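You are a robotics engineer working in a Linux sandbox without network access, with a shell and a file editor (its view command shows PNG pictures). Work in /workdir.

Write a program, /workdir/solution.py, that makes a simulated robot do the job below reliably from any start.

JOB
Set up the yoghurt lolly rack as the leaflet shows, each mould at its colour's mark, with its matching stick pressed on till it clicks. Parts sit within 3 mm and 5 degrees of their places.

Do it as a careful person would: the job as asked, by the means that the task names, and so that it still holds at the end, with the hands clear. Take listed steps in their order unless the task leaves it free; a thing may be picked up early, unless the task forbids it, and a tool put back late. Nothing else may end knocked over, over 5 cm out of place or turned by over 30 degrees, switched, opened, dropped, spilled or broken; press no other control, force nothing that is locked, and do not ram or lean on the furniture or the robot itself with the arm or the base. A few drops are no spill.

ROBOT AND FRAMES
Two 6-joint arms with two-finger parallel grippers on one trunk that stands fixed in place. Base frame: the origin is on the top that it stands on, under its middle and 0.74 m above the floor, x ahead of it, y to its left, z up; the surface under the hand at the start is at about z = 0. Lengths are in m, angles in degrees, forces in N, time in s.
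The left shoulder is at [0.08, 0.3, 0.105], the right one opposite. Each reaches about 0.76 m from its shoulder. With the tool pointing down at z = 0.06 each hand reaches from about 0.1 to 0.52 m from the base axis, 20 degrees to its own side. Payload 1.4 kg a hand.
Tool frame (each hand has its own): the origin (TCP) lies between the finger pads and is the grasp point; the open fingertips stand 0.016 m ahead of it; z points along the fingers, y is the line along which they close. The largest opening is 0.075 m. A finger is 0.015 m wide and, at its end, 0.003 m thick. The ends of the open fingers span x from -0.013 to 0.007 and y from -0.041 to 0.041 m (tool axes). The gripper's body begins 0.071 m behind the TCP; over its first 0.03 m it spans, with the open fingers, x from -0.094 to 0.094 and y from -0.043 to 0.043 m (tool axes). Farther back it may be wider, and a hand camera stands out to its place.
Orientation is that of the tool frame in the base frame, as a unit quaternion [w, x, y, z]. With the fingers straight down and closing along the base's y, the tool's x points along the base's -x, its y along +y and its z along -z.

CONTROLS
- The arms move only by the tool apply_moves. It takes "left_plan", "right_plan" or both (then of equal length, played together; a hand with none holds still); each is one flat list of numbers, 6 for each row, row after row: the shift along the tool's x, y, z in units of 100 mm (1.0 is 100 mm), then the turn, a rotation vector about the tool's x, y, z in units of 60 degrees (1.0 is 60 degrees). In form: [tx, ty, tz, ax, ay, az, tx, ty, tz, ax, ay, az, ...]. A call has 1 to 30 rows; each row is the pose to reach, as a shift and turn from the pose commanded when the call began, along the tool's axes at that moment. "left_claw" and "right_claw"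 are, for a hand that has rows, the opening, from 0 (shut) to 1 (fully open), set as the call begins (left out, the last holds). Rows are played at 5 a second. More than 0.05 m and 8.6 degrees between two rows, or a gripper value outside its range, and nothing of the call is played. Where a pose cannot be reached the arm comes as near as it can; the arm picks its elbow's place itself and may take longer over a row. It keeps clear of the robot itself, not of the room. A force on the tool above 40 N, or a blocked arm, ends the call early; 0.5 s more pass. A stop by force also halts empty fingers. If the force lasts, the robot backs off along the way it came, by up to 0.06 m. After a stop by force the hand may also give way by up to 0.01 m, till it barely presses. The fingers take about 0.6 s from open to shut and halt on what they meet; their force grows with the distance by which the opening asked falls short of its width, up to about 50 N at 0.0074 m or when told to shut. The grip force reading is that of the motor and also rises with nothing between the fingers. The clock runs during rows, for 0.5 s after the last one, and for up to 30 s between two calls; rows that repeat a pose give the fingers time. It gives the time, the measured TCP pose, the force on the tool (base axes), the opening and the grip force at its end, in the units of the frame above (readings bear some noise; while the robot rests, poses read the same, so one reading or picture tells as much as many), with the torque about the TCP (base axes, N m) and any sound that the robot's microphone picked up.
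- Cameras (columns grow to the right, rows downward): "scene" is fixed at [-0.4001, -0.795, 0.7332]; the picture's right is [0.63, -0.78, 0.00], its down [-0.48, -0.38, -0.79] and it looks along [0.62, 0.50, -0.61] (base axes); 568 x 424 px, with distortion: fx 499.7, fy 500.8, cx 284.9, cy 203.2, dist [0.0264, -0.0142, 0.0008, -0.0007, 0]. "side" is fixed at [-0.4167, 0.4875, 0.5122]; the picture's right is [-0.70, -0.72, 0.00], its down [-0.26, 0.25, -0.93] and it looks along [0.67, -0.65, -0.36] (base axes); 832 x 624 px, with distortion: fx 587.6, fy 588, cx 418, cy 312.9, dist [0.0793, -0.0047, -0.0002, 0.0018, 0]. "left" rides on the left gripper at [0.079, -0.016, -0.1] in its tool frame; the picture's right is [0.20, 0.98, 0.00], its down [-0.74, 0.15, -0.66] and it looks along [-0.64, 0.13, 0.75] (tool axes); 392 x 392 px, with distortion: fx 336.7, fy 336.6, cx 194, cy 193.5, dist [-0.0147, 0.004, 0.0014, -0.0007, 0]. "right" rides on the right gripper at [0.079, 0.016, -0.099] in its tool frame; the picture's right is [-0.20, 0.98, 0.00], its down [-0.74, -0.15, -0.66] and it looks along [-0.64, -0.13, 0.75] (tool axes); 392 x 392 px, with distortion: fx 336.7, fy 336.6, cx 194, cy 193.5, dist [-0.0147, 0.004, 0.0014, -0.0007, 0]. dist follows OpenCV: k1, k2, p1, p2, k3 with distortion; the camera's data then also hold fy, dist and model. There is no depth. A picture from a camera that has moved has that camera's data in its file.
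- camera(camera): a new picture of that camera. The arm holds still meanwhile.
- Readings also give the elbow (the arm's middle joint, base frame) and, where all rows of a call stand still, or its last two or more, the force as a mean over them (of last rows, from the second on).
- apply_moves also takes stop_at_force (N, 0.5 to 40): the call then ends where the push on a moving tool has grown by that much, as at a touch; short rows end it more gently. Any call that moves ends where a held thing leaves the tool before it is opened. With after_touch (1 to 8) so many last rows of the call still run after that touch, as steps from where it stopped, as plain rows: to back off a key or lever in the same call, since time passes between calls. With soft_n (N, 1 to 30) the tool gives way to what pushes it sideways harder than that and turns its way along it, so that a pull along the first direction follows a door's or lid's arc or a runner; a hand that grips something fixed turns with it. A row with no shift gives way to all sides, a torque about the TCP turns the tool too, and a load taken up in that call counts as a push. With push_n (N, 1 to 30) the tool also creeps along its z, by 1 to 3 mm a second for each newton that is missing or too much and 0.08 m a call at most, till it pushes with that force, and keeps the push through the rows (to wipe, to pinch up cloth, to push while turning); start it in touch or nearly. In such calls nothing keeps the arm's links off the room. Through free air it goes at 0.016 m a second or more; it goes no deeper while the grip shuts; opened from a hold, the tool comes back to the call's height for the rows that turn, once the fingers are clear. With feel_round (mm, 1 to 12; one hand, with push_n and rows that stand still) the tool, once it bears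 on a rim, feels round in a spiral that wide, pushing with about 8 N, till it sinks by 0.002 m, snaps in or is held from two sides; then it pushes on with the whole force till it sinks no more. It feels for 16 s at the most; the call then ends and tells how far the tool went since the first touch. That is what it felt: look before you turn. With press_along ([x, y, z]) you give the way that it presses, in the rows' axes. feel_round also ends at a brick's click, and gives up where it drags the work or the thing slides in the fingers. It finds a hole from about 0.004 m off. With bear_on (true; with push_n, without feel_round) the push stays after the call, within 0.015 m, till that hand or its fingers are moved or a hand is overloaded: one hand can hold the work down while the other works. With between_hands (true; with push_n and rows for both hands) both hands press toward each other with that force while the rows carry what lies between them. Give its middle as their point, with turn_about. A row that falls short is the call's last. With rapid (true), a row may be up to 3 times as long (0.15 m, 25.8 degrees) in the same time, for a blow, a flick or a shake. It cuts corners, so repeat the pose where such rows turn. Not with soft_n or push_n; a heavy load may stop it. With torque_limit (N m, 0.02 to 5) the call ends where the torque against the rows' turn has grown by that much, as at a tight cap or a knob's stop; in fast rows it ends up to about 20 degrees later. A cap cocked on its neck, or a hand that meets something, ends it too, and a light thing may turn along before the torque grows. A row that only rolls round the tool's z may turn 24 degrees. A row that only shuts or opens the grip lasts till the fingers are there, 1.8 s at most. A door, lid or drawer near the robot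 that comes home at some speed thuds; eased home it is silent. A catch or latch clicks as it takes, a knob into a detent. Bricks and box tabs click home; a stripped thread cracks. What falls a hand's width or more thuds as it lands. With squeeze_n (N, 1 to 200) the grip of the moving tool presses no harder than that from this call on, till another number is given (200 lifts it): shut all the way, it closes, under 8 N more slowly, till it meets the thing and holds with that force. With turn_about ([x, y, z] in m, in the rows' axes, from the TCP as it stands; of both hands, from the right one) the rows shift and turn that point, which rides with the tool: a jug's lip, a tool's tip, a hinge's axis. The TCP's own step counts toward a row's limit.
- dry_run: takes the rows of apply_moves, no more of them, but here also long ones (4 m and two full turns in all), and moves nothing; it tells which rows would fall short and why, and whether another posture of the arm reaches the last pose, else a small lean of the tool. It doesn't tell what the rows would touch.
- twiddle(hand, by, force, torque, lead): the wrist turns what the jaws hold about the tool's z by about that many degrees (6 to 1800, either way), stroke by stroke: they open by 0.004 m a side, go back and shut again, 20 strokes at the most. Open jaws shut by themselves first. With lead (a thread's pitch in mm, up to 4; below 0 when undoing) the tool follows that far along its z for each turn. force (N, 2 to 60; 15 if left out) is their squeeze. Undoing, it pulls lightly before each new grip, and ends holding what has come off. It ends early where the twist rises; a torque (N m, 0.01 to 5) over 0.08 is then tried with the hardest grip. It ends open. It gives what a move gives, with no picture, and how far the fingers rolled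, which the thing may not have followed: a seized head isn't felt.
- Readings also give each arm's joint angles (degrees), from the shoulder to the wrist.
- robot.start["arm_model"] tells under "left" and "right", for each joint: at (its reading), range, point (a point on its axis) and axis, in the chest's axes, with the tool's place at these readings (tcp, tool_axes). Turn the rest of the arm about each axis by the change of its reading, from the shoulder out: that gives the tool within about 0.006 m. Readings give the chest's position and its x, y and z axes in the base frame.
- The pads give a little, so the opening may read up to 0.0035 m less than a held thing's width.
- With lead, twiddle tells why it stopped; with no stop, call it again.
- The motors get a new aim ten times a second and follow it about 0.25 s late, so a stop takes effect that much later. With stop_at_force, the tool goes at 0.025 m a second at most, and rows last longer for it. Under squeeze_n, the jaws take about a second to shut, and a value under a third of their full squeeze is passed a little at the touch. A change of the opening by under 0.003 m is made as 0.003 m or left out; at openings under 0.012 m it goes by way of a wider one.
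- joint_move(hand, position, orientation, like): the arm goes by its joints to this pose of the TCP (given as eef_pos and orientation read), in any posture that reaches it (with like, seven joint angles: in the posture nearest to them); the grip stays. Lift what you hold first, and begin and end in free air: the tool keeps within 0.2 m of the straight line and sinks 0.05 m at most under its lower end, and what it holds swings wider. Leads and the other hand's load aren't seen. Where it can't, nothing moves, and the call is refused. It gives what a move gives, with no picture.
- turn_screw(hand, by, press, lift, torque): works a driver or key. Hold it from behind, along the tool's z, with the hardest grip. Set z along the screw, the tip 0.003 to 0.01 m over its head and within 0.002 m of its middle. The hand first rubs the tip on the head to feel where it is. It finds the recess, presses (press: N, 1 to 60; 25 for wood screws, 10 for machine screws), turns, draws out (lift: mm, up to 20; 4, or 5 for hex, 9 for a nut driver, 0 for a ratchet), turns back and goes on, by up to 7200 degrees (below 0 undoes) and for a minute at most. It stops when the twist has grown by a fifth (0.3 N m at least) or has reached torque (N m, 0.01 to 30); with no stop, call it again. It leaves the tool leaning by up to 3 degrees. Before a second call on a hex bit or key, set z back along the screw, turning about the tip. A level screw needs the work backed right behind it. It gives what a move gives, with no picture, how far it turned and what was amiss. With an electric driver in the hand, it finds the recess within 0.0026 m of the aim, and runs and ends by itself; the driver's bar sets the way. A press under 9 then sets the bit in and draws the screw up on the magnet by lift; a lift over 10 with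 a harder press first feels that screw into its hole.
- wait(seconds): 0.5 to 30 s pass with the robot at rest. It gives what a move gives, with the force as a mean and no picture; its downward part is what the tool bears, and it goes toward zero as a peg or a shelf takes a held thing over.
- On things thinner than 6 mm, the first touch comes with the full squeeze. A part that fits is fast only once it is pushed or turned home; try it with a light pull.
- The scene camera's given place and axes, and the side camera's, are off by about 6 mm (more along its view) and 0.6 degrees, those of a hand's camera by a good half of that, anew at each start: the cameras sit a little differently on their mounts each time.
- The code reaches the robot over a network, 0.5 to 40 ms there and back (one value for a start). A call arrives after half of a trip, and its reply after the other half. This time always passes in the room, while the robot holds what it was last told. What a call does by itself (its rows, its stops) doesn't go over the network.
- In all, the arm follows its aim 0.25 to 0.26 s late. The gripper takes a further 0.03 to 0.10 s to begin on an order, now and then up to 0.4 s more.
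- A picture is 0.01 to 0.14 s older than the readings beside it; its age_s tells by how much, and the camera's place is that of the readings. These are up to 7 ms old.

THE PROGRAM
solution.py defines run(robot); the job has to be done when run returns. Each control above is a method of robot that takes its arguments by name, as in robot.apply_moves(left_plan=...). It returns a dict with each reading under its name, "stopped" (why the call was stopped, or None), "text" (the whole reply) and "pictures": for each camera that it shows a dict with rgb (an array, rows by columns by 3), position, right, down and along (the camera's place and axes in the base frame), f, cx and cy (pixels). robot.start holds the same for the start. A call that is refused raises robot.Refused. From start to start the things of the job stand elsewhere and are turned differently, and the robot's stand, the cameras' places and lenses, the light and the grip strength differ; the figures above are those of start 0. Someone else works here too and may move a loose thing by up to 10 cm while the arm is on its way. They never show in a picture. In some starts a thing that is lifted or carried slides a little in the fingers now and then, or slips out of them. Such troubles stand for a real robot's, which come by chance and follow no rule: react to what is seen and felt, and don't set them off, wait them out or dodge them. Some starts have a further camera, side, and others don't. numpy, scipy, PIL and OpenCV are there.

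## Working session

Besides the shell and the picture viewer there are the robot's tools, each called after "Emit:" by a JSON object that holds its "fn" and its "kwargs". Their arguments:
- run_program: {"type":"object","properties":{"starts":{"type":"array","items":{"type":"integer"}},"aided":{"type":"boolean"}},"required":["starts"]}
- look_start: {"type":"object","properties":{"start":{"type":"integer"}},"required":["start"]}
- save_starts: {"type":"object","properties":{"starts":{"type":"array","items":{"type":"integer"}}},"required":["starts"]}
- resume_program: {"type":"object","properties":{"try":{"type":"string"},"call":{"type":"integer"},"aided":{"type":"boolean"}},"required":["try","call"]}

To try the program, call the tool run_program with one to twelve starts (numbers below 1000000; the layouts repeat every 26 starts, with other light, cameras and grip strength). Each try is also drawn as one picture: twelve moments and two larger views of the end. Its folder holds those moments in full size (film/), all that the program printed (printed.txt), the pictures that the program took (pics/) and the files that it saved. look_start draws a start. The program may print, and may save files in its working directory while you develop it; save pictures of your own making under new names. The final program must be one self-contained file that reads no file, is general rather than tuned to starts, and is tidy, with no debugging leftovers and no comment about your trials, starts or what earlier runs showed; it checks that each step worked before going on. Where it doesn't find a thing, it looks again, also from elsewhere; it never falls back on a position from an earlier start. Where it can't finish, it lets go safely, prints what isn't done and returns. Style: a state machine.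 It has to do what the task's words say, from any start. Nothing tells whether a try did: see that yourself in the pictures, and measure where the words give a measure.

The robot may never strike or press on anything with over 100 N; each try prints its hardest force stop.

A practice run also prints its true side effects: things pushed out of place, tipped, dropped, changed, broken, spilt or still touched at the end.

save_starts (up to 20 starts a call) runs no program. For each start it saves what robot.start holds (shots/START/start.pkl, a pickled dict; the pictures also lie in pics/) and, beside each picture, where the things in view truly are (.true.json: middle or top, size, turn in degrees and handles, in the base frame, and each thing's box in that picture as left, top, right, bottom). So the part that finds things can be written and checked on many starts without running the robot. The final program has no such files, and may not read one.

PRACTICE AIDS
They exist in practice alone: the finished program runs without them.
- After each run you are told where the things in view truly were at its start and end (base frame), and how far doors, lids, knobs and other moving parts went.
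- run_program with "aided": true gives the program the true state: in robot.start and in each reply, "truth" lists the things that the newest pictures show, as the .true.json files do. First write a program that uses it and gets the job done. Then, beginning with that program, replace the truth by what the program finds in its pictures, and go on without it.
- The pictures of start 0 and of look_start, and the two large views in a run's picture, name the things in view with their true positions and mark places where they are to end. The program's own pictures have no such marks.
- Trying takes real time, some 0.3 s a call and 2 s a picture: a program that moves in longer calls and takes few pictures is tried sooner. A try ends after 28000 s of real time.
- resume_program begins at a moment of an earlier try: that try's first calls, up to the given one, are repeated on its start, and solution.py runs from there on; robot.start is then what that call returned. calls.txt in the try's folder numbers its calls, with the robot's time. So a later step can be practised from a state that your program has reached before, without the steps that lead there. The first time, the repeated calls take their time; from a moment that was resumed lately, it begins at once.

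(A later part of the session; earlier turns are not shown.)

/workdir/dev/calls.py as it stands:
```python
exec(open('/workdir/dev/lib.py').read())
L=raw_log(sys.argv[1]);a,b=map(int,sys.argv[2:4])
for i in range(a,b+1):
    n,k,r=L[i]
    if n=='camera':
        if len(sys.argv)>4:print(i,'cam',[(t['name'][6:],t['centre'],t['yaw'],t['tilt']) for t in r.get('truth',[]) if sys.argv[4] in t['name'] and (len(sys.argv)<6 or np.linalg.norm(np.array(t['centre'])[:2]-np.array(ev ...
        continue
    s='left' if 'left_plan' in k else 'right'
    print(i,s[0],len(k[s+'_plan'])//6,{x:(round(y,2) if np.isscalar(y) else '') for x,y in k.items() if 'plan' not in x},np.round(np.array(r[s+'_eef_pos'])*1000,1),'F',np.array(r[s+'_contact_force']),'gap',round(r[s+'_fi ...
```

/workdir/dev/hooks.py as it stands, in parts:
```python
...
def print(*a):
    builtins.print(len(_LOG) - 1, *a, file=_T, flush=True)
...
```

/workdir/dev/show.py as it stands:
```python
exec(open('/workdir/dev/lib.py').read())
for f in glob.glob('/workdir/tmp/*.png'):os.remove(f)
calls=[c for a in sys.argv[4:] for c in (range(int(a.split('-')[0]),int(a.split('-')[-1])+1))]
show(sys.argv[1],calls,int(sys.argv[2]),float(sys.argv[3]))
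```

```bash
cd /workdir && grep -v " press " runs/023_start53/trace.txt | head -40; ls runs/023_start53; python dev/calls.py 023_start53 36 64; python dev/show.py 023_start53 4 1.0 36-64
```

```text
0 > survey None None 0.0
14 found leaflet [ 0.47  -0.077 -0.   ] up 1.00 None
14 found base [ 0.243 -0.167  0.   ] up 1.00 None
14 found block [ 0.303 -0.467  0.   ] up 1.00 None
14 found orange mould [ 0.319  0.236 -0.   ] up 1.00 None
14 found yellow mould [ 0.124  0.046 -0.   ] up 1.00 None
14 found yellow stick [ 0.379 -0.613  0.017] up -0.02 None
14 found blue stick [ 0.373 -0.422  0.063] up 1.00 None
14 found blue mould [0.329 0.133 0.   ] up 1.00 None
16 found orange stick [ 0.124 -0.458  0.017] up 0.01 None
16 found brown stick [ 0.116 -0.589  0.017] up 0.02 None
18 found pink mould [0.116 0.146 0.   ] up 1.00 None
18 found brown mould [ 0.248  0.121 -0.   ] up 1.00 None
20 found pink stick [ 0.304 -0.423  0.062] up 1.00 None
25 > locate plate None None
29 plan 0.2 right [ 0. -0.  9.] [-0.  0. -1.] 58 skew 0 [ 0.25 -0.16  0.05]
29 > reach plate r None
35 > take plate r None
38 plate taken [ 0.3  0.2 -0.   0.7 -0.6 -0.5] gap 57.8 True
40 > carry plate r 89.3
41 first look [ 0.9  0.1 -0.1 -0.1  0.3  0.2] (np.int64(188), np.float64(0.82))
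41 plan 0.3 right [-1.  0.  9.] [-0. -0. -1.] 58 skew 0 [ 0.25 -0.16  0.05]
45 carry: the right arm was stopped: stopped in row 5 (right hand): the held thing left the tool; the commanded pose is now the measured one
45 > recover plate r 95.8
48 > carry plate r 99.3
48 carry: the plate has slipped out of the hand
48 > recover plate r 99.3
49 > locate plate r 100.3
62 plan inf left [-3.  0.  8.] [ 0.6  0.  -0.8] 58 skew 0 [ 0.25 -0.16  0.05]
62 locate: no way to move the plate
62 > recover plate r None
63 > locate plate r 134.2
67 plan inf left [-3.  0.  8.] [ 0.6  0.  -0.8] 58 skew 0 [ 0.25 -0.16  0.05]
67 locate: no way to move the plate
67 > recover plate r None
68 > locate plate r 142.8
72 plan inf left [-3.  0.  8.] [ 0.6  0.  -0.8] 58 skew 0 [ 0.25 -0.16  0.05]
72 locate: no way to move the plate
72 > recover plate r None
73 > locate plate r 152.4
calls.txt
film
film.png
log.pkl
pics
printed.txt
snap.pkl
solution.py
trace.txt
36 r 4 {} [ 379.1 -176.    36.1] F [-0.1 -0.4  0.4] gap 72.1  
37 r 3 {'stop_at_force': 10} [ 378.6 -175.2   21.5] F [0.1 0.4 0.9] gap 72.1  
38 r 2 {'squeeze_n': 30, 'right_claw': 0.0} [ 378.3 -174.7   21.1] F [0.  0.  2.4] gap 57.8  
39 r 4 {} [ 379.5 -174.1   43.4] F [-0.4  0.4 -0.5] gap 57.8  
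40 r 6 {} [ 379.4 -176.   134.6] F [-0.2 -0.2 -1.8] gap 57.8  
42 r 5 {} [ 322.2 -180.4  109.9] F [ 0.4  0.8 -1.1] gap 57.8  
44 l 10 {} [183.1 154.2 256.8] F [ 0.9  1.  -0.4] gap 75.0  
45 r 5 {} [ 243.2 -169.6  131.8] F [1.4 0.6 0. ] gap 37.7 stopped in row 5  
46 r 2 {'squeeze_n': 30, 'right_claw': 0.0} [ 242.9 -169.8  131.7] F [ 1.  -0.8 -0.6] gap 17.7  
47 r 2 {} [ 243.1 -169.9  131.7] F [-0.1 -0.4 -0.4] gap 0.0  
48 r 6 {} [ 244.8 -169.1  207.7] F [2.  0.6 0.9] gap 0.0  
49 r 2 {'squeeze_n': 30, 'right_claw': 0.0} [ 244.7 -169.   207.6] F [ 0.3 -1.  -0.5] gap 0.0  
50 r 14 {} [ 233.9 -220.5  257.1] F [0.  0.1 0.6] gap 0.0  
51 l 9 {} [161.3  26.9 264.9] F [-0.4  0.7  0.1] gap 75.0  
53 r 11 {} [ 160.6 -250.6  173.5] F [-0.2  0.   0. ] gap 0.0  
55 l 3 {} [159.8  26.1 263.7] F [ 1.1 -0.4  0.8] gap 75.0  
57 l 9 {} [193.8  47.2 274.3] F [-0.9 -0.5 -0.2] gap 75.0  
59 l 3 {} [194.5  46.9 272.9] F [ 0.6 -0.1  0.5] gap 75.0  
61 l 11 {} [383.3  34.5 316.9] F [-0.5  0.1 -0.4] gap 75.0  
63 r 6 {} [ 161.3 -249.5  205.2] F [ 0.8  1.  -0.5] gap 0.0  
64 r 5 {} [ 163.4 -250.2  172.7] F [-0.3 -0.3  0.2] gap 0.0  
```

View /workdir/tmp/a.png

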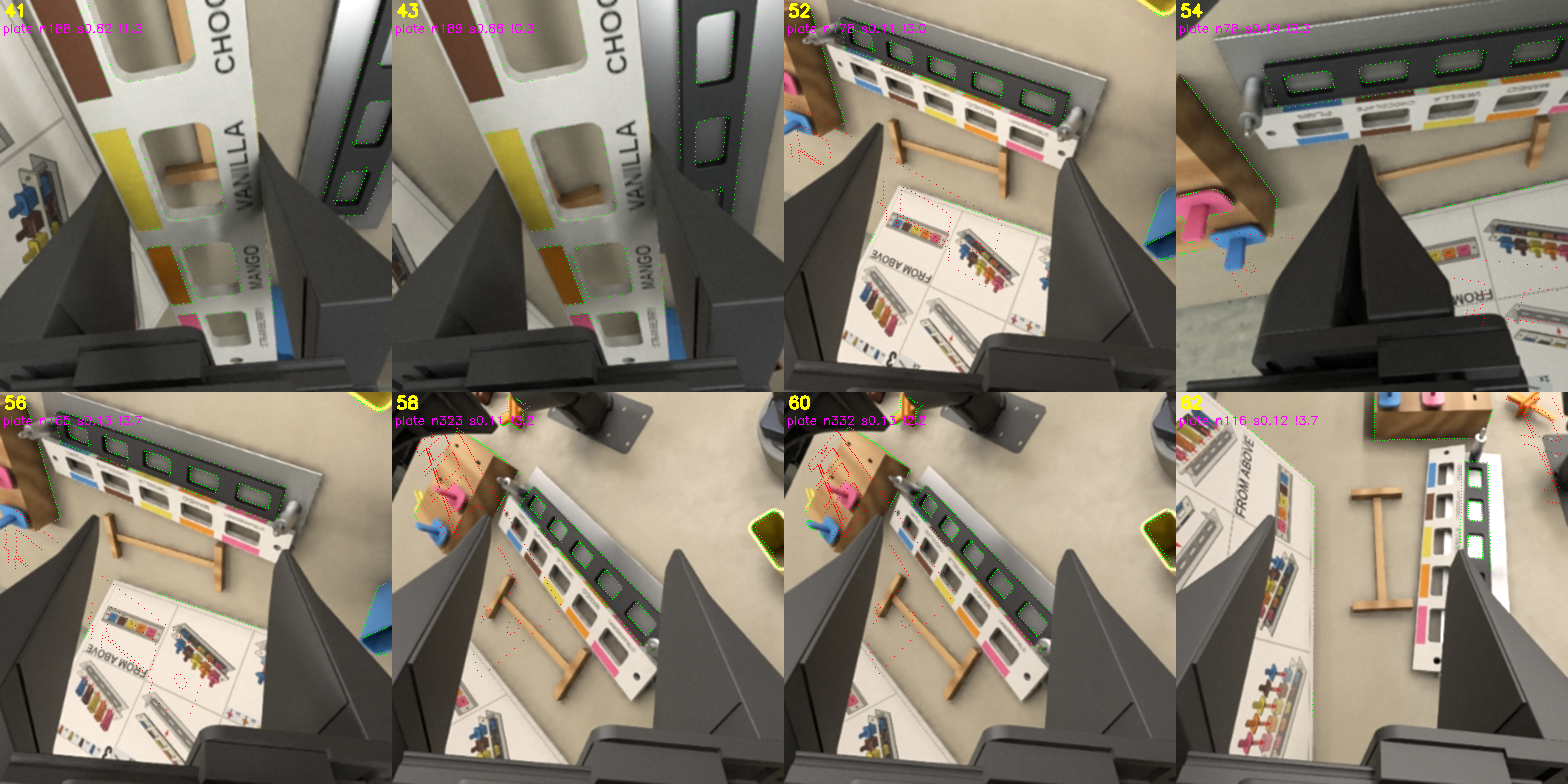

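```bash
cd /workdir && for d in runs/01[0-9]_start* runs/02[0-9]_start*; do [ -f $d/trace.txt ] || continue; n=$(grep -c "held thing left" $d/trace.txt); if [ $n -gt 0 ]; then echo "$(basename $d): $(grep -A1 'held thing left' $d/trace.txt | grep recover | awk '{print $1,$4,$5}' | tr '\n' ';')"; fi; done; ls -d runs/01[0-9]_start* runs/02[0-9]_start* | wc -l; cat src/30_vision.py
```

```text
010_start1: 198 blue mould;
018_start10: 574 yellow stick;877 blue stick;
018_start12: 373 orange stick;
018_start13: 193 brown mould;
018_start14: 233 blue mould;
018_start3: 426 brown stick;
018_start8: 448 yellow stick;665 blue stick;
020_start21: 548 orange stick;598 orange stick;
020_start3: 219 blue mould;599 blue stick;
022_start34: 516 yellow stick;696 blue stick;
023_start52: 44 plate r;312 orange stick;333 orange stick;
023_start53: 45 plate r;
023_start55: 363 brown stick;
023_start56: 178 brown mould;239 brown mould;
70


# --------------------------------------------------------------------------
# Pictures, and the fitting of a part's edges to one of them.
# --------------------------------------------------------------------------

# Hue from, hue to (degrees) and least saturation, with the table's colour as white.
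HUES = {"pink": (-50, -8, 0.24), "orange": (35, 64, 0.22), "yellow": (66, 105, 0.26),
        "brown": (-6, 35, 0.15), "blue": (-155, -100, 0.2), "wood": (34, 62, 0.14)}
CHANNELS = {name: index for index, name in enumerate([*HUES, "light", "dark"])}
TABLE_CHROMA = (0.05, 0.17)
GRIPPER_ROW = 0.83  # the share of a picture's rows that the gripper's body leaves free


def table_colour(image):
    logs = np.log(image + 6)
    plain = np.linalg.norm(logs[..., :2] - logs[..., 1:] - TABLE_CHROMA, axis=-1) < 0.2
    pixels = image[plain & (image[..., 1] > 70)]
    return np.median(pixels[::7], 0) if len(pixels) > 500 else np.array([137, 130, 109])


class View:
    """A picture of a hand's camera, with the state of the arm that took it."""

    def __init__(self, picture, arm, arm_boxes):
        self.arm, self.gap, self.sweep = arm, arm.gap, arm.sweep
        self.arm_boxes = arm_boxes  # what may hide things: the other arm, and its own upper arm
        self.q = arm.ideal_angles(camera_pose(picture) @ inverse(arm.given_mount), arm.q[0])
        self.loads = arm.loads(self.q)
        self.focal = np.array([picture["f"], picture.get("fy", picture["f"])])
        self.centre = np.array([picture["cx"], picture["cy"]])
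        self.size = np.array(picture["rgb"].shape[1::-1])
        matrix = np.r_[np.c_[np.diag(self.focal), self.centre], [(0, 0, 1)]]
        maps = cv2.initUndistortRectifyMap(matrix, np.array(picture.get("dist", np.zeros(5)), float),
                                           None, matrix, tuple(map(int, self.size)), cv2.CV_32FC1)
        image = cv2.remap(picture["rgb"].astype(np.float32), *maps, cv2.INTER_CUBIC,
                          borderMode=cv2.BORDER_REPLICATE)
        self.image = cv2.GaussianBlur(np.maximum(image, 0), (0, 0), 0.6)
        self.sightings, self.weight = [], 1.0
        self.refresh()
        self.features = self.measure_features()

    def refresh(self):
        self.pose, self.jacobian = self.arm.camera_jacobian(self.q, self.sweep, self.loads)

    def forget_picture(self):
        self.image = self.features = self.brighter_than_wood = None

    def measure_features(self):
        """For each channel, how much each pixel belongs to it."""
        image = cv2.GaussianBlur(self.image, (0, 0), 0.5)
        image /= table_colour(image)
        red, green = np.moveaxis(image[..., :2] - image[..., 1:], -1, 0)
        hue, saturation = np.arctan2(green, red) / DEG, np.hypot(red, green) / (image.max(-1) + 0.1)
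        maps = [ramp(hue, low - 4, low + 4) * ramp(hue, high + 4, high - 4)
                * ramp(saturation, 0.75 * least, 1.2 * least) for low, high, least in HUES.values()]
        self.brighter_than_wood = np.maximum(ramp(saturation, 0.3, 0.45), ramp(np.hypot(red, green), 0.3, 0.42))
        light = 4 * np.log(self.image.mean(-1) + 10)
        return np.array(maps + [light, -light], np.float32)

    def discount_wood(self, mask):
        """Where wood may show, it takes a stronger colour to count as orange."""
        orange, where = self.features[CHANNELS["orange"]], cv2.dilate(mask, np.ones((9, 9), np.uint8)) > 0
        orange[where] = np.minimum(orange, self.brighter_than_wood)[where]

    def cover_gripper(self):
        covered = np.zeros(self.size[::-1], np.uint8)
        for piece in finger_pieces(self.gap):
            fill(covered, self.project(apply(inverse(self.arm.mount), piece)))
        self.covered = cv2.dilate(covered, np.ones((7, 7), np.uint8)) > 0
        self.covered[int(GRIPPER_ROW * self.size[1]):] = True

    def project(self, points):
        return points[..., :2] / np.maximum(points[..., 2:], 0.01) * self.focal + self.centre

    def on_level(self, pixel, height):
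        """The point at this height above the table that shows at this pixel."""
        ray = self.pose[:3, :3] @ np.r_[(pixel - self.centre) / self.focal, 1]
        return self.pose[:3, 3] + ray * (height - self.pose[2, 3]) / min(ray[2], -0.05)

    def inside(self, pixels):
        return ((pixels > 3) & (pixels < self.size - 4)).all(-1)

    def index(self, pixels):
        pixels = np.clip(pixels + 0.5, 0, self.size - 1).astype(int)
        return pixels[..., 1], pixels[..., 0]

    def shows(self, pixels):
        return self.inside(pixels) & ~self.covered[self.index(pixels)]

    def evidence(self, pixels, normals, channels):
        """How well the picture has an edge at each pixel, from -1 to 1."""
        inner = self.features[(channels, *self.index(pixels - 2 * normals))]
        outer = self.features[(channels, *self.index(pixels + 2 * normals))]
        return np.clip(inner - outer, -1, 1)

    def find_edges(self, pixels, normals, channels, reach, lenient):
        """How far along each normal the edge lies, and whether there is one; if lenient, any sharp one will do."""
        steps = np.arange(-reach - 2.5, reach + 2.6, 0.5)
        lines = (pixels[:, None] + steps[:, None] * normals[:, None]).astype(np.float32)
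        rows = lines + np.c_[0 * channels, channels * self.size[1]].astype(np.float32)[:, None]
        profile = cv2.remap(self.features.reshape(-1, self.size[0]), rows, None, cv2.INTER_LINEAR)
        sums, middle = np.cumsum(profile, 1), np.arange(5, len(steps) - 5)
        drop = (sums[:, middle - 1] - sums[:, middle - 5] - sums[:, middle + 4] + sums[:, middle]) / 4
        colours = cv2.remap(self.image, lines, None, cv2.INTER_CUBIC)
        slope = np.linalg.norm(np.gradient(colours, axis=1), axis=2)
        if lenient:
            drop = ramp(slope[:, middle], 0.5, 2) * np.maximum(drop, 0.35 * ramp(slope[:, middle], 1.5, 3))
        best = (np.sqrt(np.maximum(drop, 0)) * np.exp(-0.4 * (steps[middle] / reach) ** 2)).argmax(1)
        each = np.arange(len(pixels))
        around = slope[each[:, None], middle[best, None] + np.arange(-4, 5)]
        peaks = around[:, 1:-1] * (around[:, 1:-1] >= np.maximum(around[:, :-2], around[:, 2:]))
        peak, sharp = peaks.argmax(1), peaks.any(1)
        before, top, after = (around[each, peak + k] for k in range(3))
        fraction = np.clip((before - after) / np.minimum(before - 2 * top + after, -1e-6), -1, 1)
        found = (drop[each, best] > 0.3) & (around.max(1) > 1.2)
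        return steps[middle[best]] + sharp * (0.5 * (peak - 3) + 0.25 * fraction), found


def fill(mask, pixels):
    hull = cv2.convexHull(np.round(np.clip(pixels, -2000, 2000) * 16).astype(np.int32))
    cv2.fillConvexPoly(mask, hull, 1, shift=4)


def shadow(view, pose, pieces, corner=0, scale=1.0, shape=None):
    """The pixels that these pieces cover, in a scaled part of the picture."""
    mask = np.zeros(view.size[::-1] if shape is None else shape, np.uint8)
    for piece in pieces:
        seen = apply(inverse(view.pose) @ pose, piece)
        if seen[:, 2].max() > 0.03 and seen[:, 2].min() > 0:
            fill(mask, (view.project(seen) - corner + 0.5) * scale - 0.5)
    return mask


class Outline:
    """The outer edge of some convex pieces that stand out in one channel."""

    def __init__(self, pieces, channel):
        self.pieces, self.channel = pieces, CHANNELS[channel]
        self.corners = np.vstack(pieces)

    def trace(self, view, pose):
        """Points of the edge in the part's axes, with normals in the picture and channels."""
        hulls = []
        for piece in self.pieces:
            seen = apply(pose, piece)
            pixels = view.project(seen)
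            order = cv2.convexHull(pixels.astype(np.float32), returnPoints=False).ravel()
            sides = np.roll(pixels[order], -1, 0) - pixels[order]
            hulls.append((piece[order], seen[order, 2], pixels[order], sides, unit(sides[:, ::-1] * [1, -1])))
        ends = [np.r_[0, np.cumsum(np.linalg.norm(hull[3], axis=1))] for hull in hulls]
        spacing = max(2.5, sum(end[-1] for end in ends) / 300)
        points, normals = [], []
        for hull, end in zip(hulls, ends):
            corners, depths, pixels, sides, outward = hull
            along = np.arange(spacing / 2, end[-1], spacing)
            side = np.searchsorted(end, along) - 1
            share, following = (along - end[side]) / np.diff(end)[side], (side + 1) % len(corners)
            beside = pixels[side] + share[:, None] * sides[side] + 1.5 * outward[side]
            free = np.ones(len(side), bool)
            for other in hulls:
                if other is not hull:
                    free &= (beside @ other[4].T - (other[2] * other[4]).sum(1)).max(1) > 0.5
            share = share * depths[side] / (share * depths[side] + (1 - share) * depths[following])
            points.append((corners[side] + share[:, None] * (corners[following] - corners[side]))[free])
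            normals.append(outward[side][free])
        points = np.vstack(points)
        return points, np.vstack(normals), np.full(len(points), self.channel)


class Drawing:
    """Level edges of a part. An edge above a wall moves to its foot where the wall shows."""

    def __init__(self, edges):
        edges = np.vstack(edges)
        self.corners, self.outward = edges[:, :3], edges[:, 3:6]
        self.walls, self.channels = edges[:, 6], edges[:, 7].astype(int)

    def trace(self, view, pose):
        eye = inverse(pose)[:3, 3]
        points = self.corners.copy()
        points[:, 2] -= self.walls * (((eye - points) * self.outward).sum(1) > 0)
        pixels = view.project(apply(pose, points))
        along = view.project(apply(pose, points + 1e-4 * self.outward[:, [1, 0, 2]] * [1, -1, 0])) - pixels
        return points, unit(along[:, ::-1] * [1, -1]), self.channels


class MouldOutline(Outline):
    """A mould's outline and the inner edge of its rim, of which only the near side stands out at a slant."""

    def __init__(self, colour):
        super().__init__(PIECES["mould"], colour)
        self.rim = Drawing([edge_loop(43.6, 22.4, 4.9, (0, 0, 84.6), "light", True, spacing=2.5)])

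    def trace(self, view, pose):
        eye = unit(inverse(pose)[:3, 3] - (0, 0, MOULD_HEIGHT))
        clear = (eye[Z] > 0.65) | (eye[Z] > 0.15) & (self.rim.outward @ eye < -0.2)
        return [np.concatenate([outer, inner[clear]])
                for outer, inner in zip(super().trace(view, pose), self.rim.trace(view, pose))]


def edge_loop(length, width, radius, centre, channel, hole=False, wall=0.0, spacing=4.0):
    """Rows of a Drawing round a rectangle; the channel is strong on the side of the material."""
    corners = ring(length, width, radius, 0, 5) / MM
    sides = np.roll(corners, -1, 0) - corners
    ends = np.r_[0, np.cumsum(np.linalg.norm(sides, axis=1))]
    along = np.arange(spacing / 2, ends[-1], spacing)
    side = np.searchsorted(ends, along) - 1
    direction = unit(sides[side])
    points = (corners[side] + (along - ends[side])[:, None] * direction + centre) * MM
    outward = direction[:, [1, 0, 2]] * [1, -1, 0] * (-1 if hole else 1)
    return np.c_[points, outward, np.full((len(side), 2), (wall * MM, CHANNELS[channel]))]


def plate_drawing():
    rim = edge_loop(374, 57.8, 0, (0, 0, 8), "light", spacing=6)
    edges = [rim[(rim[:, 4] < 0.5) | (np.abs(rim[:, 0]) > 160 * MM)]]
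    edges += [edge_loop(9.1, 9.1, 4.55, (x, 0, 8), "light", True, spacing=3) for x in (-174, 174)]
    for index, colour in enumerate(COLOURS):
        x = (index - 2) * PITCH / MM
        mark = edge_loop(52, 11.8, 0, (x, 21.65, 8), colour, spacing=3)
        edges += [edge_loop(45.8, 25.7, 5, (x, 0, 8), "light", True), mark[mark[:, 4] < 0.5]]
    return Drawing(edges)


def base_drawing():
    top, wall = 14, 14 - POCKET_FLOOR / MM
    return Drawing([edge_loop(320, 40, 0, (0, 0, top), "dark", wall=wall, spacing=6)] + [
        edge_loop(41, 22.2, 5, (k * PITCH / MM, 0, top), "dark", True, wall) for k in range(-2, 3)])


def model_of(kind, colour):
    if colour:
        return MouldOutline(colour) if kind == "mould" else Outline(PIECES[kind], colour)
    if kind == "block":
        return Outline([np.vstack([ring(150, 190, 0, z, 1) for z in (0, 56)])], "wood")
    if kind == "leaflet":
        return Outline([apply(SHEET, ring(420, 297, 0, 0, 1))], "light")
    return {"plate": plate_drawing, "base": base_drawing, "rest": lambda: None}[kind]()


def pixel_motion(view, pose, points):
    """How the pixels of these points move with a twist of the part (points x 2 x 6)."""
    seen = apply(pose, points)
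    depth = np.maximum(seen[:, 2, None, None], 0.01)
    slopes = (pose[:2, :3] - seen[:, :2, None] / depth * pose[2, :3]) * view.focal[:, None] / depth
    return np.concatenate([cross(points[:, None], slopes), slopes], -1)


class Fit:
    """A model's pose in a camera's axes, fitted from a guess with this covariance.

    `count` of its edge points should show (`showing` is their share of all), and
    `share` of those do; `root` weighs a twist away from the fitted pose. No edge is
    expected behind the `blockers`, nor against the pixels that are `alike` in colour.
    """

    def __init__(self, view, model, guess, covariance, blockers=None, alike=None, lenient=False):
        self.view, self.model, self.blockers, self.alike, self.lenient = view, model, blockers, alike, lenient
        self.guess, self.pose, self.covariance = guess, guess, covariance
        self.count, self.share, self.showing, self.surprise = 0, 0.0, 0.0, 0.0
        if self.trace():
            reach = self.search()
            for reach in [r for r in (9, 6) if r <= reach] + [4, 3, 2, 2]:
                if not self.step(reach):
                    break

    def trace(self):
        view, corners = self.view, apply(self.pose, self.model.corners)
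        pixels = view.project(corners[corners[:, 2] > 0.03])
        if not len(pixels) or (pixels.max(0) < 0).any() or (pixels.min(0) > view.size).any():
            return False
        points, normals, channels = self.model.trace(view, self.pose)
        pixels = view.project(apply(self.pose, points))
        shown = view.inside(pixels) & (apply(self.pose, points)[:, 2] > 0.03)
        if self.blockers is not None:
            shown &= view.shows(pixels + 2 * normals) & view.shows(pixels - 2 * normals)
            shown &= ~self.blockers.hide(view.pose[:3, 3], apply(view.pose @ self.pose, points))
            shown &= self.alike[view.index(pixels + 3 * normals)] == 0
        else:
            shown &= pixels[:, 1] < 0.75 * view.size[1]
        self.count, self.showing, self.share = shown.sum(), shown.sum() / max(len(shown), 1), 0.0
        self.pixels, self.normals, self.channels = pixels[shown], normals[shown], channels[shown]
        self.motion = pixel_motion(view, self.pose, points[shown])
        return self.count >= 16

    def search(self):
        """Slides the edges over the picture; returns how far off they may still be."""
        every = slice(None, None, max(1, self.count // 70))
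        pixels, normals, channels = self.pixels[every], self.normals[every], self.channels[every]
        motion, mean = self.motion[every], self.motion.mean(0)
        doubt = mean @ self.covariance @ mean.T + np.eye(2)
        gain = self.covariance @ mean.T @ np.linalg.inv(doubt)
        twists = np.random.default_rng(0).normal(size=(14, 6)) @ np.linalg.cholesky(self.covariance).T
        twists -= twists @ (gain @ mean).T
        warp = np.sqrt(np.mean(np.einsum("nij,kj,ni->kn", motion, twists, normals) ** 2))
        radius = min(3 * np.sqrt(np.linalg.eigvalsh(doubt)[1]), 56)
        if radius > 5:
            steps = np.arange(-radius, radius + 1, max(2, radius / 18))
            slides = np.stack(np.meshgrid(steps, steps), -1).reshape(-1, 2)
            penalty = 0.01 * (slides @ np.linalg.inv(doubt) * slides).sum(1)
            best = -np.inf
            for twist in [np.zeros(6), *twists][:15 if warp > 2.5 else 1]:
                slid = pixels + motion @ twist + slides[:, None]
                found = self.view.evidence(slid, normals, channels) * self.view.inside(slid)
                scores = found.mean(1) - penalty
                if scores.max() > best:
                    best = scores.max()
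                    self.pose = self.guess @ from_twist(twist + gain @ slides[scores.argmax()])
        return 3 * warp + 3

    def step(self, reach):
        if not self.trace():
            return False
        offsets, found = self.view.find_edges(self.pixels, self.normals, self.channels, reach, self.lenient)
        slopes = np.einsum("nij,ni->nj", self.motion, self.normals)
        moved, prior = to_twist(inverse(self.guess) @ self.pose), np.linalg.inv(self.covariance)
        noise = 0.17 * reach * np.sqrt(max(1, found.sum() / 25))
        twist = np.zeros(6)
        for _ in range(3):
            weights = found / noise / np.sqrt(1 + ((offsets - slopes @ twist) / (reach / 3)) ** 2)
            rows = slopes * weights[:, None]
            twist = np.linalg.solve(rows.T @ rows + prior, rows.T @ (offsets * weights) - prior @ moved)
        left = offsets - slopes @ twist
        self.pose = self.pose @ from_twist(twist)
        hits = self.normals[found & (np.abs(left) < 1.0)]
        self.share = len(hits) / self.count
        if self.lenient:  # long sides do not make up for missing ends
            shares = np.linalg.solve(self.normals.T @ self.normals + np.eye(2), hits.T @ hits + np.eye(2))
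            self.share = np.linalg.eigvals(shares).real.min()
        self.surprise = np.sqrt((moved + twist) @ prior @ (moved + twist))
        self.root = np.linalg.qr(np.c_[rows, -left * weights], mode="r")[:6]
        return True

    def good(self, share=0.55):
        return self.share >= share and self.surprise < 5

    def absent(self):
        return self.count >= 30 and self.showing > 0.4 and self.share < 0.3

    def room_pose(self):
        return self.view.pose @ self.pose
```

```bash
cd /workdir && grep -v " press " runs/023_start52/trace.txt | sed -n 15,50p; echo ------; grep -v " press " runs/023_start56/trace.txt | awk '$1>=165' | grep -v " > " | head -90 | cut -c1-170; cat src/60_motion.py
```

```text
28 > locate plate None None
32 plan 0.2 right [-0.  0.  9.] [ 0.  0. -1.] 58 skew 0 [ 0.28 -0.27  0.05]
32 > reach plate r None
37 > take plate r None
42 plate taken [-0.1  0.2  0.2 -0.5  0.1  1.2] gap 57.7 True
44 take: the right arm was stopped: stopped in row 6 (right hand): the held thing left the tool; the commanded pose is now the measured one
44 > recover plate r 98.9
47 > carry plate r 102.3
47 carry: the plate has slipped out of the hand
47 > recover plate r 102.3
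48 > locate plate r 103.2
52 plan 3.1 right [-17.   0.   8.] [-0.5  0.  -0.8] 58 skew 0 [ 0.28 -0.27  0.05]
52 > reach plate r None
55 reach: the plate is not where it was
55 > recover plate r None
55 > locate plate r None
61 plan 0.3 right [ 0. -0.  9.] [-0.  0. -1.] 58 skew 0 [ 0.28 -0.27  0.05]
61 > reach plate r None
66 > take plate r None
70 plate taken [-0.1 -0.  -0.  -0.2  0.6  1.2] gap 57.7 True
72 > carry plate r 146.0
73 first look [ 0.7  0.3 -0.2 -0.2  0.4 -0.2] (np.int64(186), np.float64(0.77))
73 plan 0.3 right [ 0.  0. 10.] [-0. -0. -1.] 58 skew 0 [ 0.28 -0.27  0.05]
78 > align plate r 153.2
83 > lower plate r 157.4
91 plate down [-0.1  0.1  0.1  0.7 -0.4  0.5]
91 > release plate r None
96 plate rests [ 0.4  0.   0.1  0.5 -0.3  0.3] False True False
96 > locate pink mould r None
96 plan 0.7 right [ 0.  1. 83.] [-0.  -0.2 -1. ] 48 skew 0 [ 0.28 -0.14  0.01]
96 > reach pink mould r None
101 > take pink mould r None
106 pink mould taken [ 0.2 -0.   0.1 -0.3  0.1  1. ] gap 47.1 True
108 > carry pink mould r 185.8
109 first look [ 0.5  0.2  0.2 -0.2  0.   0.2] (np.int64(159), np.float64(0.92))
109 plan 0.5 right [-0.  2. 84.] [ 0.  -0.2 -1. ] 48 skew 0 [ 0.28 -0.14  0.01]
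------
166 yellow mould rests [-0.1 -0.1 -0.4 -0.2  1.   0.2] False True False
166 plan 0.6 left [ 1. -0. 83.] [-0.2  0.  -1. ] 27 skew 0 [0.28 0.02 0.01]
174 brown mould taken [-0.  -0.2  0.1  0.4 -0.9 -0.1] gap 26.2 True
177 first look [ 0.3  0.5  0.  -1.1  0.2  2.1] (np.int64(137), np.float64(0.79))
177 plan 0.5 left [ 3.  0. 85.] [-0.2 -0.  -1. ] 27 skew 0 [0.28 0.02 0.01]
178 carry: the left arm was stopped: stopped in row 5 (left hand): the held thing left the tool; the commanded pose is now the measured one
184 found brown mould [0.348 0.313 0.023] up 0.01 moved 121
184 found blue mould [0.49  0.296 0.016] up 0.07 moved 61
184 plan 4.4 left [-2.  0. 16.] [0.7 0.  0.7] 21 skew 0 True
192 brown mould taken [-0.1 -0.1  0.2 -0.1  0.3 -0.4] gap 21.8 False
195 first look [-1.4 -3.8 -2.8  9.1  0.6 12.1] (np.int64(89), np.float64(0.73))
195 plan 3.6 right [ 1. -0. 83.] [-0.2  0.  -1. ] 27 skew 0 [0.31 0.03 0.22]
203 take: the brown mould does not show in the other hand
210 first look [-1.8  0.4 -2.2  0.2  0.5 -0.8] (np.int64(91), np.float64(0.79))
210 plan 4.6 right [-1.  0. 83.] [ 0.2  0.  -1. ] 27 skew 0 [0.38 0.09 0.3 ]
217 take: the brown mould does not show in the other hand
224 first look [ 3.9 -0.2  4.5  0.1 -1.4 -0.1] (np.int64(92), np.float64(0.98))
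224 plan 7.8 right [-0. -2. 83.] [ 0.   0.3 -1. ] 48 skew 0 [0.31 0.04 0.29]
231 take: the brown mould does not show in the other hand
238 first look [-0.2  2.  -0.8 -0.3  0.2  0.5] (np.int64(87), np.float64(0.98))
238 plan 12.8 right [-0. -2. 83.] [ 0.   0.3 -1. ] 48 skew 0 [0.26 0.06 0.23]
239 carry: the left arm was stopped: stopped in row 12 (left hand): the held thing left the tool; the commanded pose is now the measured one
244 found brown mould [0.24  0.13  0.015] up 0.06 moved 202
244 plan inf left [-3.  0. 68.] [0.9 0.  0.5] 26 skew 0 [0.28 0.02 0.01]
244 locate: no way to move the brown mould
244 plan inf left [-3.  0. 68.] [0.9 0.  0.5] 26 skew 0 [ 0.28 -0.05  0.01]
244 locate: no way to move the blue mould
244 plan 1.8 left [24.  9. -7.] [-0. -1. -0.] 0 skew 0 [-0.02 -0.07  0.  ]
253 shoved 0.0 [-24. -66.  -1.] [ 0.   0.6 -0.7]
260 found blue mould [0.468 0.279 0.013] up -0.06 moved 50
260 plan 2.1 left [ 14.  17. -15.] [ 0.8 -0.5  0.2] 0 skew 0 [-0.02 -0.04  0.  ]
269 shoved 0.0 [-21. -38.   1.] [ 1.8 -0.1  0.2]
274 plan -1.3 left [ 0. 13. 72.] [-0. -1.  0.] 50 skew 0 [-0.02  0.    0.  ]
283 shoved 47.2 [-25.   5.  -0.] [ 2.7 -0.3 -0.3]
286 plan 1.9 left [-15.   9.  67.] [-0. -1. -0.] 50 skew 0 [-0.05 -0.04  0.  ]
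294 shoved 0.0 [-1. -0. -0.] [-0.6  0.4  0.3]
301 found brown mould [0.251 0.162 0.016] up 0.04 moved 35
301 plan 2.7 left [-20.  23. -12.] [ 0.4 -0.9 -0. ] 0 skew 0 [-0.   -0.02  0.  ]
310 shoved 0.0 [ -0. -24.  -1.] [-0.3  1.  -0.3]
314 plan 4.5 left [-26.  14. -14.] [ 0.8 -0.6 -0.1] 0 skew 0 [-0.   -0.02  0.  ]
324 shove: the hand met something on its way to the brown mould
327 plan 4.0 left [-17.  22. -10.] [ 0.4 -0.9 -0.1] 0 skew 0 [-0.   -0.02  0.  ]
336 shoved 0.0 [ -4. -24.   1.] [ 0.2  0.6 -0.6]
339 plan 2.6 right [ 0.  5. 81.] [-0.  -0.7 -0.7] 48 skew 0 [ 0.28 -0.05  0.01]
349 blue mould taken [-0.1 -0.3 -0.5  0.4  1.   0.2] gap 47.0 True
352 first look [-0.1  0.1 -0.5 -1.   0.1 -0.8] (np.int64(117), np.float64(1.0))
352 plan 1.2 right [ 0.  4. 81.] [ 0.  -0.7 -0.7] 48 skew 0 [ 0.28 -0.05  0.01]
367 blue mould down [-0.  -0.2 -0.1  1.7  0.1  0.2]
372 blue mould rests [ 1.7  0.2  0.  -0.5  0.5 -0.9] False True False
372 plan 4.8 left [-19.   3.  83.] [-0.  -1.  -0.1] 20 skew 0 [-0.06 -0.04  0.  ]
382 shoved 0.0 [-6.  0. -1.] [-1.3 -0.2  0.7]
387 plan 6.0 right [-17.   9.   9.] [ 0.  -1.  -0.1] 30 skew 0 [-0.06 -0.04  0.  ]
396 shoved 0.0 [-3.  0. -1.] [-1.6  2.2  0.5]
401 plan 5.2 left [-13.   5.  65.] [ 0.2 -1.  -0.1] 55 skew 0 [-0.05 -0.04  0.  ]
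411 shoved 11.8 [-17. -12.  -2.] [-0.3 -0.4 -0.4]
416 plan inf left [-3.  0. 68.] [0.9 0.  0.5] 26 skew 0 [0.28 0.02 0.01]
416 locate: no way to move the brown mould
417 plan 5.7 left [  5.  12. -19.] [ 0.4 -0.8  0.4] 0 skew 0 [-0.02 -0.07  0.  ]
422 reach: the brown mould is not where it was
427 plan 7.3 left [ -1.  20. -15.] [ 0.6 -0.8 -0. ] 0 skew 0 [-0.02 -0.07  0.  ]
432 followed brown mould [ 2.7  2.   2.3  0.9 -9.1  6.5] 0.47 0.78
434 shove: the hand met something on its way to the brown mould
437 plan 5.0 left [ -4.  17. -20.] [ 0.1 -0.9  0.5] 0 skew 0 [-0.02 -0.07  0.  ]
440 followed brown mould [ -4.   -6.8 -11.    3.2   0.4  -9. ] 0.57 0.88
440 reach: the brown mould is not where it was
443 plan 7.9 left [  0.  10. -27.] [-0.  -1.   0.3] 12 skew 12 True
455 orange stick taken [-0.   0.2 -0.3 -0.1 -0.1  0.4] gap 10.8 True
459 first look [ 9.8 -0.1 -3.3  0.9  1.5 -0.4] (np.int64(75), np.float64(0.94))
459 plan 3.8 right [-0. -2. 26.] [ 0.   0.6 -0.8] 21 skew 0 [ 0.37 -0.06  0.2 ]
471 orange stick taken [-0.1  0.  -0.2  0.1  0.4 -0.1] gap 20.4 True
476 first look [-0.5  0.2 -0.3  0.1 -0.2  2.2] (np.int64(90), np.float64(1.0))
476 plan 0.9 right [ 0. -3. 28.] [-0.   0.6 -0.8] 21 skew 0 [0.29 0.14 0.09]
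508 orange stick rests [ 0.5  1.1 -0.3 -0.2  0.6  3.4] True True False
508 plan 1.4 right [ 0.  7. 35.] [-0.  -0.7 -0.7] 21 skew 0 [ 0.28 -0.05  0.09]
517 blue stick taken [-0.1 -0.3 -0.2  0.4  0.4 -0.4] gap 21.0 True
520 first look [ 1.   0.8 -0.2  0.1 -0.8  0. ] (np.int64(89), np.float64(0.98))
520 plan 1.6 right [-1.  7. 35.] [-0.  -0.7 -0.7] 21 skew 0 [ 0.28 -0.05  0.09]
547 blue stick rests [-0.2  8.3  0.7  0.3 -0.2  6.9] True True False
547 plan 2.4 right [-2.  0. 26.] [ 0.7  0.  -0.7] 8 skew 0 [0.29 0.21 0.09]
556 pink stick taken [-0.2 -0.2 -0.1 -0.6 -0.   0.5] gap 7.0 True
559 first look [ 0.  -0.1  0.2 -0.1  0.1  0.4] (np.int64(125), np.float64(0.9))
559 plan 2.1 right [-3. -0. 26.] [ 0.7  0.  -0.7] 8 skew 0 [0.29 0.21 0.09]
590 pink stick rests [ 0.4 -2.1  0.6  1.9  1.2  1.5] True True False
590 plan 0.5 right [ 0.  1. 27.] [-0.  -0.3 -1. ] 21 skew 0 [0.28 0.08 0.09]
594 reach: the yellow stick is not where it was
600 found yellow stick [ 0.295 -0.478  0.017] up -0.40 moved 136
600 plan 4.0 right [  0.   7. -23.] [-0.  -1.  -0.1] 12 skew 0 True
609 yellow stick taken [-0.2 -0.3 -0.2  0.6  0.5  0.1] gap 10.8 True
612 first look [ 0.2  0.6 -0.4 -0.2  0.1  0.6] (np.int64(136), np.float64(0.97))
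612 plan 3.2 left [ 1. -0. 27.] [-0.3  0.  -1. ] 8 skew 0 [ 0.37 -0.06  0.21]


# --------------------------------------------------------------------------
# Moving the arms and taking pictures.
# --------------------------------------------------------------------------

ROW_SHIFT, ROW_TURN, MOST_ROWS = 0.04, 7 * DEG, 30
ARMS_APART = 0.08


class Trouble(Exception):
    """A step did not go as planned."""


class NoWay(Trouble):
    """There is no clear path to a posture."""


class Driver:
    def __init__(self, robot, world):
        self.robot, self.world = robot, world
        self.outlooks = {arm: Outlooks(world, arm) for arm in world.arms}
        self.latest = {}  # each arm's newest view
        self.clicked = False  # a push fit has been heard to snap

    def play(self, arm, poses, **options):
        """Plays rows that lead through these poses, given as the motors would read them."""
        rows = [to_twist(inverse(arm.reading) @ pose) for pose in poses]
        plan = [float(number) for row in rows for number in np.r_[row[3:] * 10, row[:3] / (60 * DEG)]]
        reply = self.robot.apply_moves(**{arm.side + "_plan": plan}, **options)
        arm.read(reply)
        return self.listen(reply)

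    def listen(self, reply):
        self.clicked |= any(sound in str(reply.get("heard")) for sound in ("snap", "click"))
        return reply

    def grip(self, arm, gap, squeeze=200):
        return self.play(arm, [arm.reading] * 2, squeeze_n=squeeze,
                         **{arm.side + "_claw": float(min(gap / OPEN, 1))})

    def follow(self, arm, route, pace=1.0):
        """Moves through these postures, easing in and out of each."""
        poses = []
        for a, b in zip(route, route[1:]):
            fine = arm.ideal_pose(np.linspace(a, b, 25))
            lengths = np.r_[0, np.cumsum([max(np.divide(difference(*pair), (ROW_SHIFT, ROW_TURN))) + 1e-9
                                          for pair in zip(fine, fine[1:])])]
            steps = np.r_[0.5, np.ones(int(lengths[-1] / pace)), 0.5]
            shares = np.interp(np.cumsum(steps) / steps.sum(), lengths / lengths[-1], np.linspace(0, 1, 25))
            poses += list(arm.ideal_pose(a + shares[:, None] * (b - a)))
        poses.append(poses[-1])
        for first in range(0, len(poses), MOST_ROWS):
            if first:
                arm.reading = poses[first - 1]
            reply = self.play(arm, poses[first:first + MOST_ROWS])
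            if reply["stopped"] or "leant on" in reply["text"]:
                raise Trouble(f"the {arm.side} arm was stopped: {reply['stopped'] or 'it met something'}")

    def space(self, arm, **options):
        load = load_of(arm.held, arm.held.grip) if arm.held else None
        return Space(self.world, arm, arm.gap, load, **options)

    def go(self, arm, q):
        """Goes to a posture by a clear path, for which the other arm may have to make way."""
        other = self.world.other(arm)
        if travel(arm.q, q) < 2 * MM:
            return
        space = self.space(arm, alone=True)
        if space.clearance(q[None])[0] < 0: print("goal clearance", space.clearance(q[None]) / MM)  # DEV
        route = space.path(arm.q, q) if space.clearance(q[None])[0] > -5 * MM else None
        if route and not other.offering and not self.make_way(other, postures_along(route, 0.05)):
            space = self.space(arm)
            route = space.path(arm.q, q) if space.clearance(q[None])[0] > -10 * MM else None
        if not route:
            raise NoWay(f"no way for the {arm.side} arm")
        self.follow(arm, route, 0.7 if arm.held else 1.0)
        if exceeds(arm.pose(), arm.pose(q), 0.05, 20 * DEG):
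            raise Trouble(f"the {arm.side} arm fell short")

    def make_way(self, arm, route):
        """Takes an arm out of the other's route; returns whether it is then well clear."""
        other, space = self.world.other(arm), self.space(arm)
        postures = np.vstack([arm.q, PARKED[space.clearance(PARKED) > MARGIN]])
        apart = arm.distances(postures, other, route)
        for index in np.argsort(0.02 * travel(postures, arm.q) - np.minimum(apart, ARMS_APART))[:5]:
            if index == 0:
                break
            way = space.path(arm.q, postures[index])
            if way:
                self.follow(arm, way)
                return apart[index] > ARMS_APART / 2
        return apart[0] > ARMS_APART / 2

    def park(self, arm):
        """Draws an arm in and turns it a little away from the other, if there is a way."""
        postures = PARKED[self.space(arm).clearance(PARKED) > MARGIN]
        aim = np.r_[np.sign(arm.foot[1, 3]) * 25 * DEG, HOME[1:]]
        for index in np.argsort(travel(postures, aim))[:3]:
            with contextlib.suppress(NoWay):
                return self.go(arm, postures[index])

    def rise(self, arm):
        """Gains some room above the parts."""
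        space = self.space(arm)
        lacking = TALLEST_PART + 0.09 - space.lowest(arm.q[None])[0]
        if lacking > 0.02:
            self.follow(arm, [arm.q, space.hover(arm.pose(), min(lacking, 0.09))], 0.7)

    def withdraw(self, arm, gap):
        """Opens the hand, and draws it back from what was between the fingers."""
        self.grip(arm, gap)
        self.slide(arm, arm.pose() @ shift(z=-APPROACH))

    def slide(self, arm, pose, step=8 * MM, **options):
        """Moves the tool straight to a pose near by."""
        here = arm.pose()
        distance, angle = difference(here, pose)
        count = min(int(max(distance / step, angle / (3 * DEG))) + 1, MOST_ROWS - 1)
        q, _ = arm.angles(np.array([between(here, pose, share) for share in np.arange(count + 1) / count]), 3)
        q = np.vstack([q[1:], q[-1]]) + arm.q - q[0]
        reply = self.play(arm, arm.ideal_pose(q), **options)
        arm.strain = arm.strain + q[-1] - arm.q
        return reply

    def relax(self, arm):
        """Takes back the strain, so that the hand rests on what it has pressed."""
        self.play(arm, arm.ideal_pose(arm.q - np.outer([0.25, 0.5, 0.75, 1, 1], arm.strain)))

    def settle(self, arm, pose, tolerance=0.7 * MM):
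        """Slides to a pose in free air, and corrects for the joints' friction."""
        for _ in range(4):
            distance, angle = difference(arm.pose(), pose)
            if distance < tolerance and angle < tolerance / 0.12:
                break
            if self.slide(arm, pose)["stopped"]:
                raise Trouble(f"the {arm.side} hand met something")

    def look(self, arm):
        """Takes a picture, and fits all known things that it should show."""
        world = self.world
        view = world.add_view(self.listen(self.robot.camera(camera=arm.side))["pictures"][arm.side], arm)
        arm.q, arm.reading = view.q, arm.ideal_pose(view.q)
        self.latest[arm] = view
        world.update(view)
        return view

    def shown(self, view, camera, points, blockers):
        """How well a camera in this pose shows each of the points; a hidden one counts for little."""
        quality = Outlooks.quality(view, camera[None], points)[0]
        return quality * np.where(Boxes(blockers).hide(camera[:3, 3], points), 0.2, 1)

    def look_at(self, arms, points, needs, but=()):
        """Takes the picture that shows the needed points best; returns it and how well it does."""
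        room, options = self.world.boxes(but), []
        wanted = np.argsort(-needs * (1 + np.random.default_rng(0).random(len(needs))))[:160]
        for arm in arms:
            q = self.outlooks[arm].free if self.world.leaflet.place else self.outlooks[arm].fenced
            cameras = arm.pose(q) @ arm.mount
            effort = 1 + 0.7 * travel(q, arm.q)
            gains = Outlooks.quality(self.latest[arm], cameras, points[wanted]) @ needs[wanted] / effort
            order, space = np.argsort(-gains)[:1500], self.space(arm, alone=True)
            order = order[(space.clearance(q[order]) > 15 * MM) & (space.lowest(q[order]) > TALLEST_PART + 0.02)]
            blockers = room + self.world.other(arm).boxes()
            options += [(self.shown(self.latest[arm], cameras[index], points, blockers) @ needs / effort[index],
                         arm, q[index]) for index in order[:30]]
        for _, arm, q in best_of(options, 8):
            try:
                self.go(arm, q)
            except NoWay:
                continue
            view = self.look(arm)
            return view, self.shown(view, view.pose, points, room + view.arm_boxes)
        raise Trouble("no posture to look from")
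```

```bash
cd /workdir && python dev/show.py 023_start56 5 0.8 176-335 && python -c "
from PIL import Image; print(Image.open('/workdir/tmp/a.png').size)"
```

```text
(1570, 2512)
```

```bash
cd /workdir && python dev/show.py 023_start56 4 1.0 195 197 198 199 200 201 202 203 210 212 213 214 215 216 217 224 226 227 228 229 230 231 238 244 && python dev/calls.py 023_start56 192 240 | cut -c1-120
```

```text
192 l 2 {'squeeze_n': 20, 'left_claw': 0.0} [357.1 309.5  18.9] F [ 0.2 -0.6  0.2] gap 21.8  
193 l 3 {} [357.4 309.9  30.4] F [-0.8  0.1 -0.5] gap 21.6  
194 l 6 {} [356.7 309.7 120. ] F [ 0.3 -0.5 -0.6] gap 21.6  
196 r 23 {} [ 289.4 -193.5  515.8] F [-0.2 -0.5 -0.7] gap 75.0  
197 l 21 {} [294.   30.  230.3] F [-0.3  0.3 -1.3] gap 21.6  
199 r 2 {'squeeze_n': 200, 'right_claw': 0.55} [ 289.8 -194.8  515.7] F [-0.4  0.5  0.4] gap 41.0  
200 r 13 {} [295.1 -73.  320.6] F [-0.2  0.7 -0.3] gap 41.0  
202 r 6 {} [290.  -73.7 249.3] F [ 0.  -1.2  1.4] gap 41.0  
204 r 2 {'squeeze_n': 200, 'right_claw': 0.73} [290.4 -73.2 248.9] F [-0.8 -0.5 -0.9] gap 55.0  
205 r 5 {} [ 291.2 -101.7  256. ] F [-0.7  0.1 -0.6] gap 55.0  
206 l 14 {} [232.8 218.8 256.6] F [ 0.5 -0.3 -1. ] gap 21.6  
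207 r 22 {} [ 232.8 -380.3  256.8] F [0.8 0.1 0.4] gap 55.0  
208 l 2 {'squeeze_n': 20, 'left_claw': 0.0} [232.8 218.8 256.6] F [ 0.2  0.4 -1. ] gap 21.6  
209 l 2 {} [232.8 218.8 256.6] F [-1.2  0.2 -0.8] gap 21.6  
211 l 18 {} [366.8  76.9 299.4] F [ 0.   0.1 -0.4] gap 21.6  
213 r 2 {'squeeze_n': 200, 'right_claw': 0.55} [ 232.3 -380.5  257.1] F [0.5 0.5 0.6] gap 41.0  
214 r 17 {} [389.6 -12.6 408.4] F [-0.7 -1.2 -1.5] gap 41.0  
216 r 8 {} [388.8 -10.  346.5] F [-0.3 -0.6 -0.1] gap 41.0  
218 r 2 {'squeeze_n': 200, 'right_claw': 0.73} [390.   -9.9 345.7] F [-0.7 -0.9 -0.9] gap 55.0  
219 r 5 {} [390.9 -31.5 355.5] F [ 2.1 -0.3  1. ] gap 55.0  
220 l 11 {} [161.  181.  208.4] F [1.2 0.4 0.4] gap 21.6  
221 r 16 {} [ 232.9 -379.   258.2] F [ 0.  -0.1  1.2] gap 55.0  
222 l 2 {'squeeze_n': 20, 'left_claw': 0.0} [161.  181.  208.4] F [-0.4  1.2 -0.6] gap 21.6  
223 l 2 {} [161.  181.  208.4] F [ 0.1  0.  -0.8] gap 21.6  
225 l 21 {} [294.1  32.1 290.7] F [ 0.5 -0.3  0.5] gap 21.2  
227 r 2 {'squeeze_n': 200, 'right_claw': 0.83} [ 231.6 -379.3  257.9] F [-0.1  0.3  0.9] gap 62.0  
228 r 17 {} [265.1 -67.6 363.4] F [ 1.4 -0.8 -0.1] gap 62.0  
230 r 7 {} [263.7 -67.  294.6] F [-0.6  0.7 -0.6] gap 62.0  
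232 r 2 {'squeeze_n': 200, 'right_claw': 1.0} [263.7 -67.  294.6] F [-0.1  0.1 -1.3] gap 75.0  
233 r 5 {} [252.8 -93.5 291.2] F [0.7 0.6 0.3] gap 75.0  
234 l 15 {} [160.5 181.5 208.9] F [ 0.2  0.5 -0.3] gap 21.2  
235 r 17 {} [ 232.6 -380.2  255.6] F [0.2 0.4 0.1] gap 75.0  
236 l 2 {'squeeze_n': 20, 'left_claw': 0.0} [160.5 181.5 208.9] F [ 0.3 -0.5 -1.1] gap 21.2  
237 l 2 {} [160.5 181.5 208.9] F [ 1.   0.7 -1.4] gap 21.2  
239 l 18 {} [203.4  93.8 230.5] F [0.5 0.5 0.9] gap 0.0 stopped in row 12 thud
240 l 2 {'squeeze_n': 20, 'left_claw': 0.0} [203.3  94.  230.5] F [ 1.2 -0.6  0.1] gap 0.0  
```

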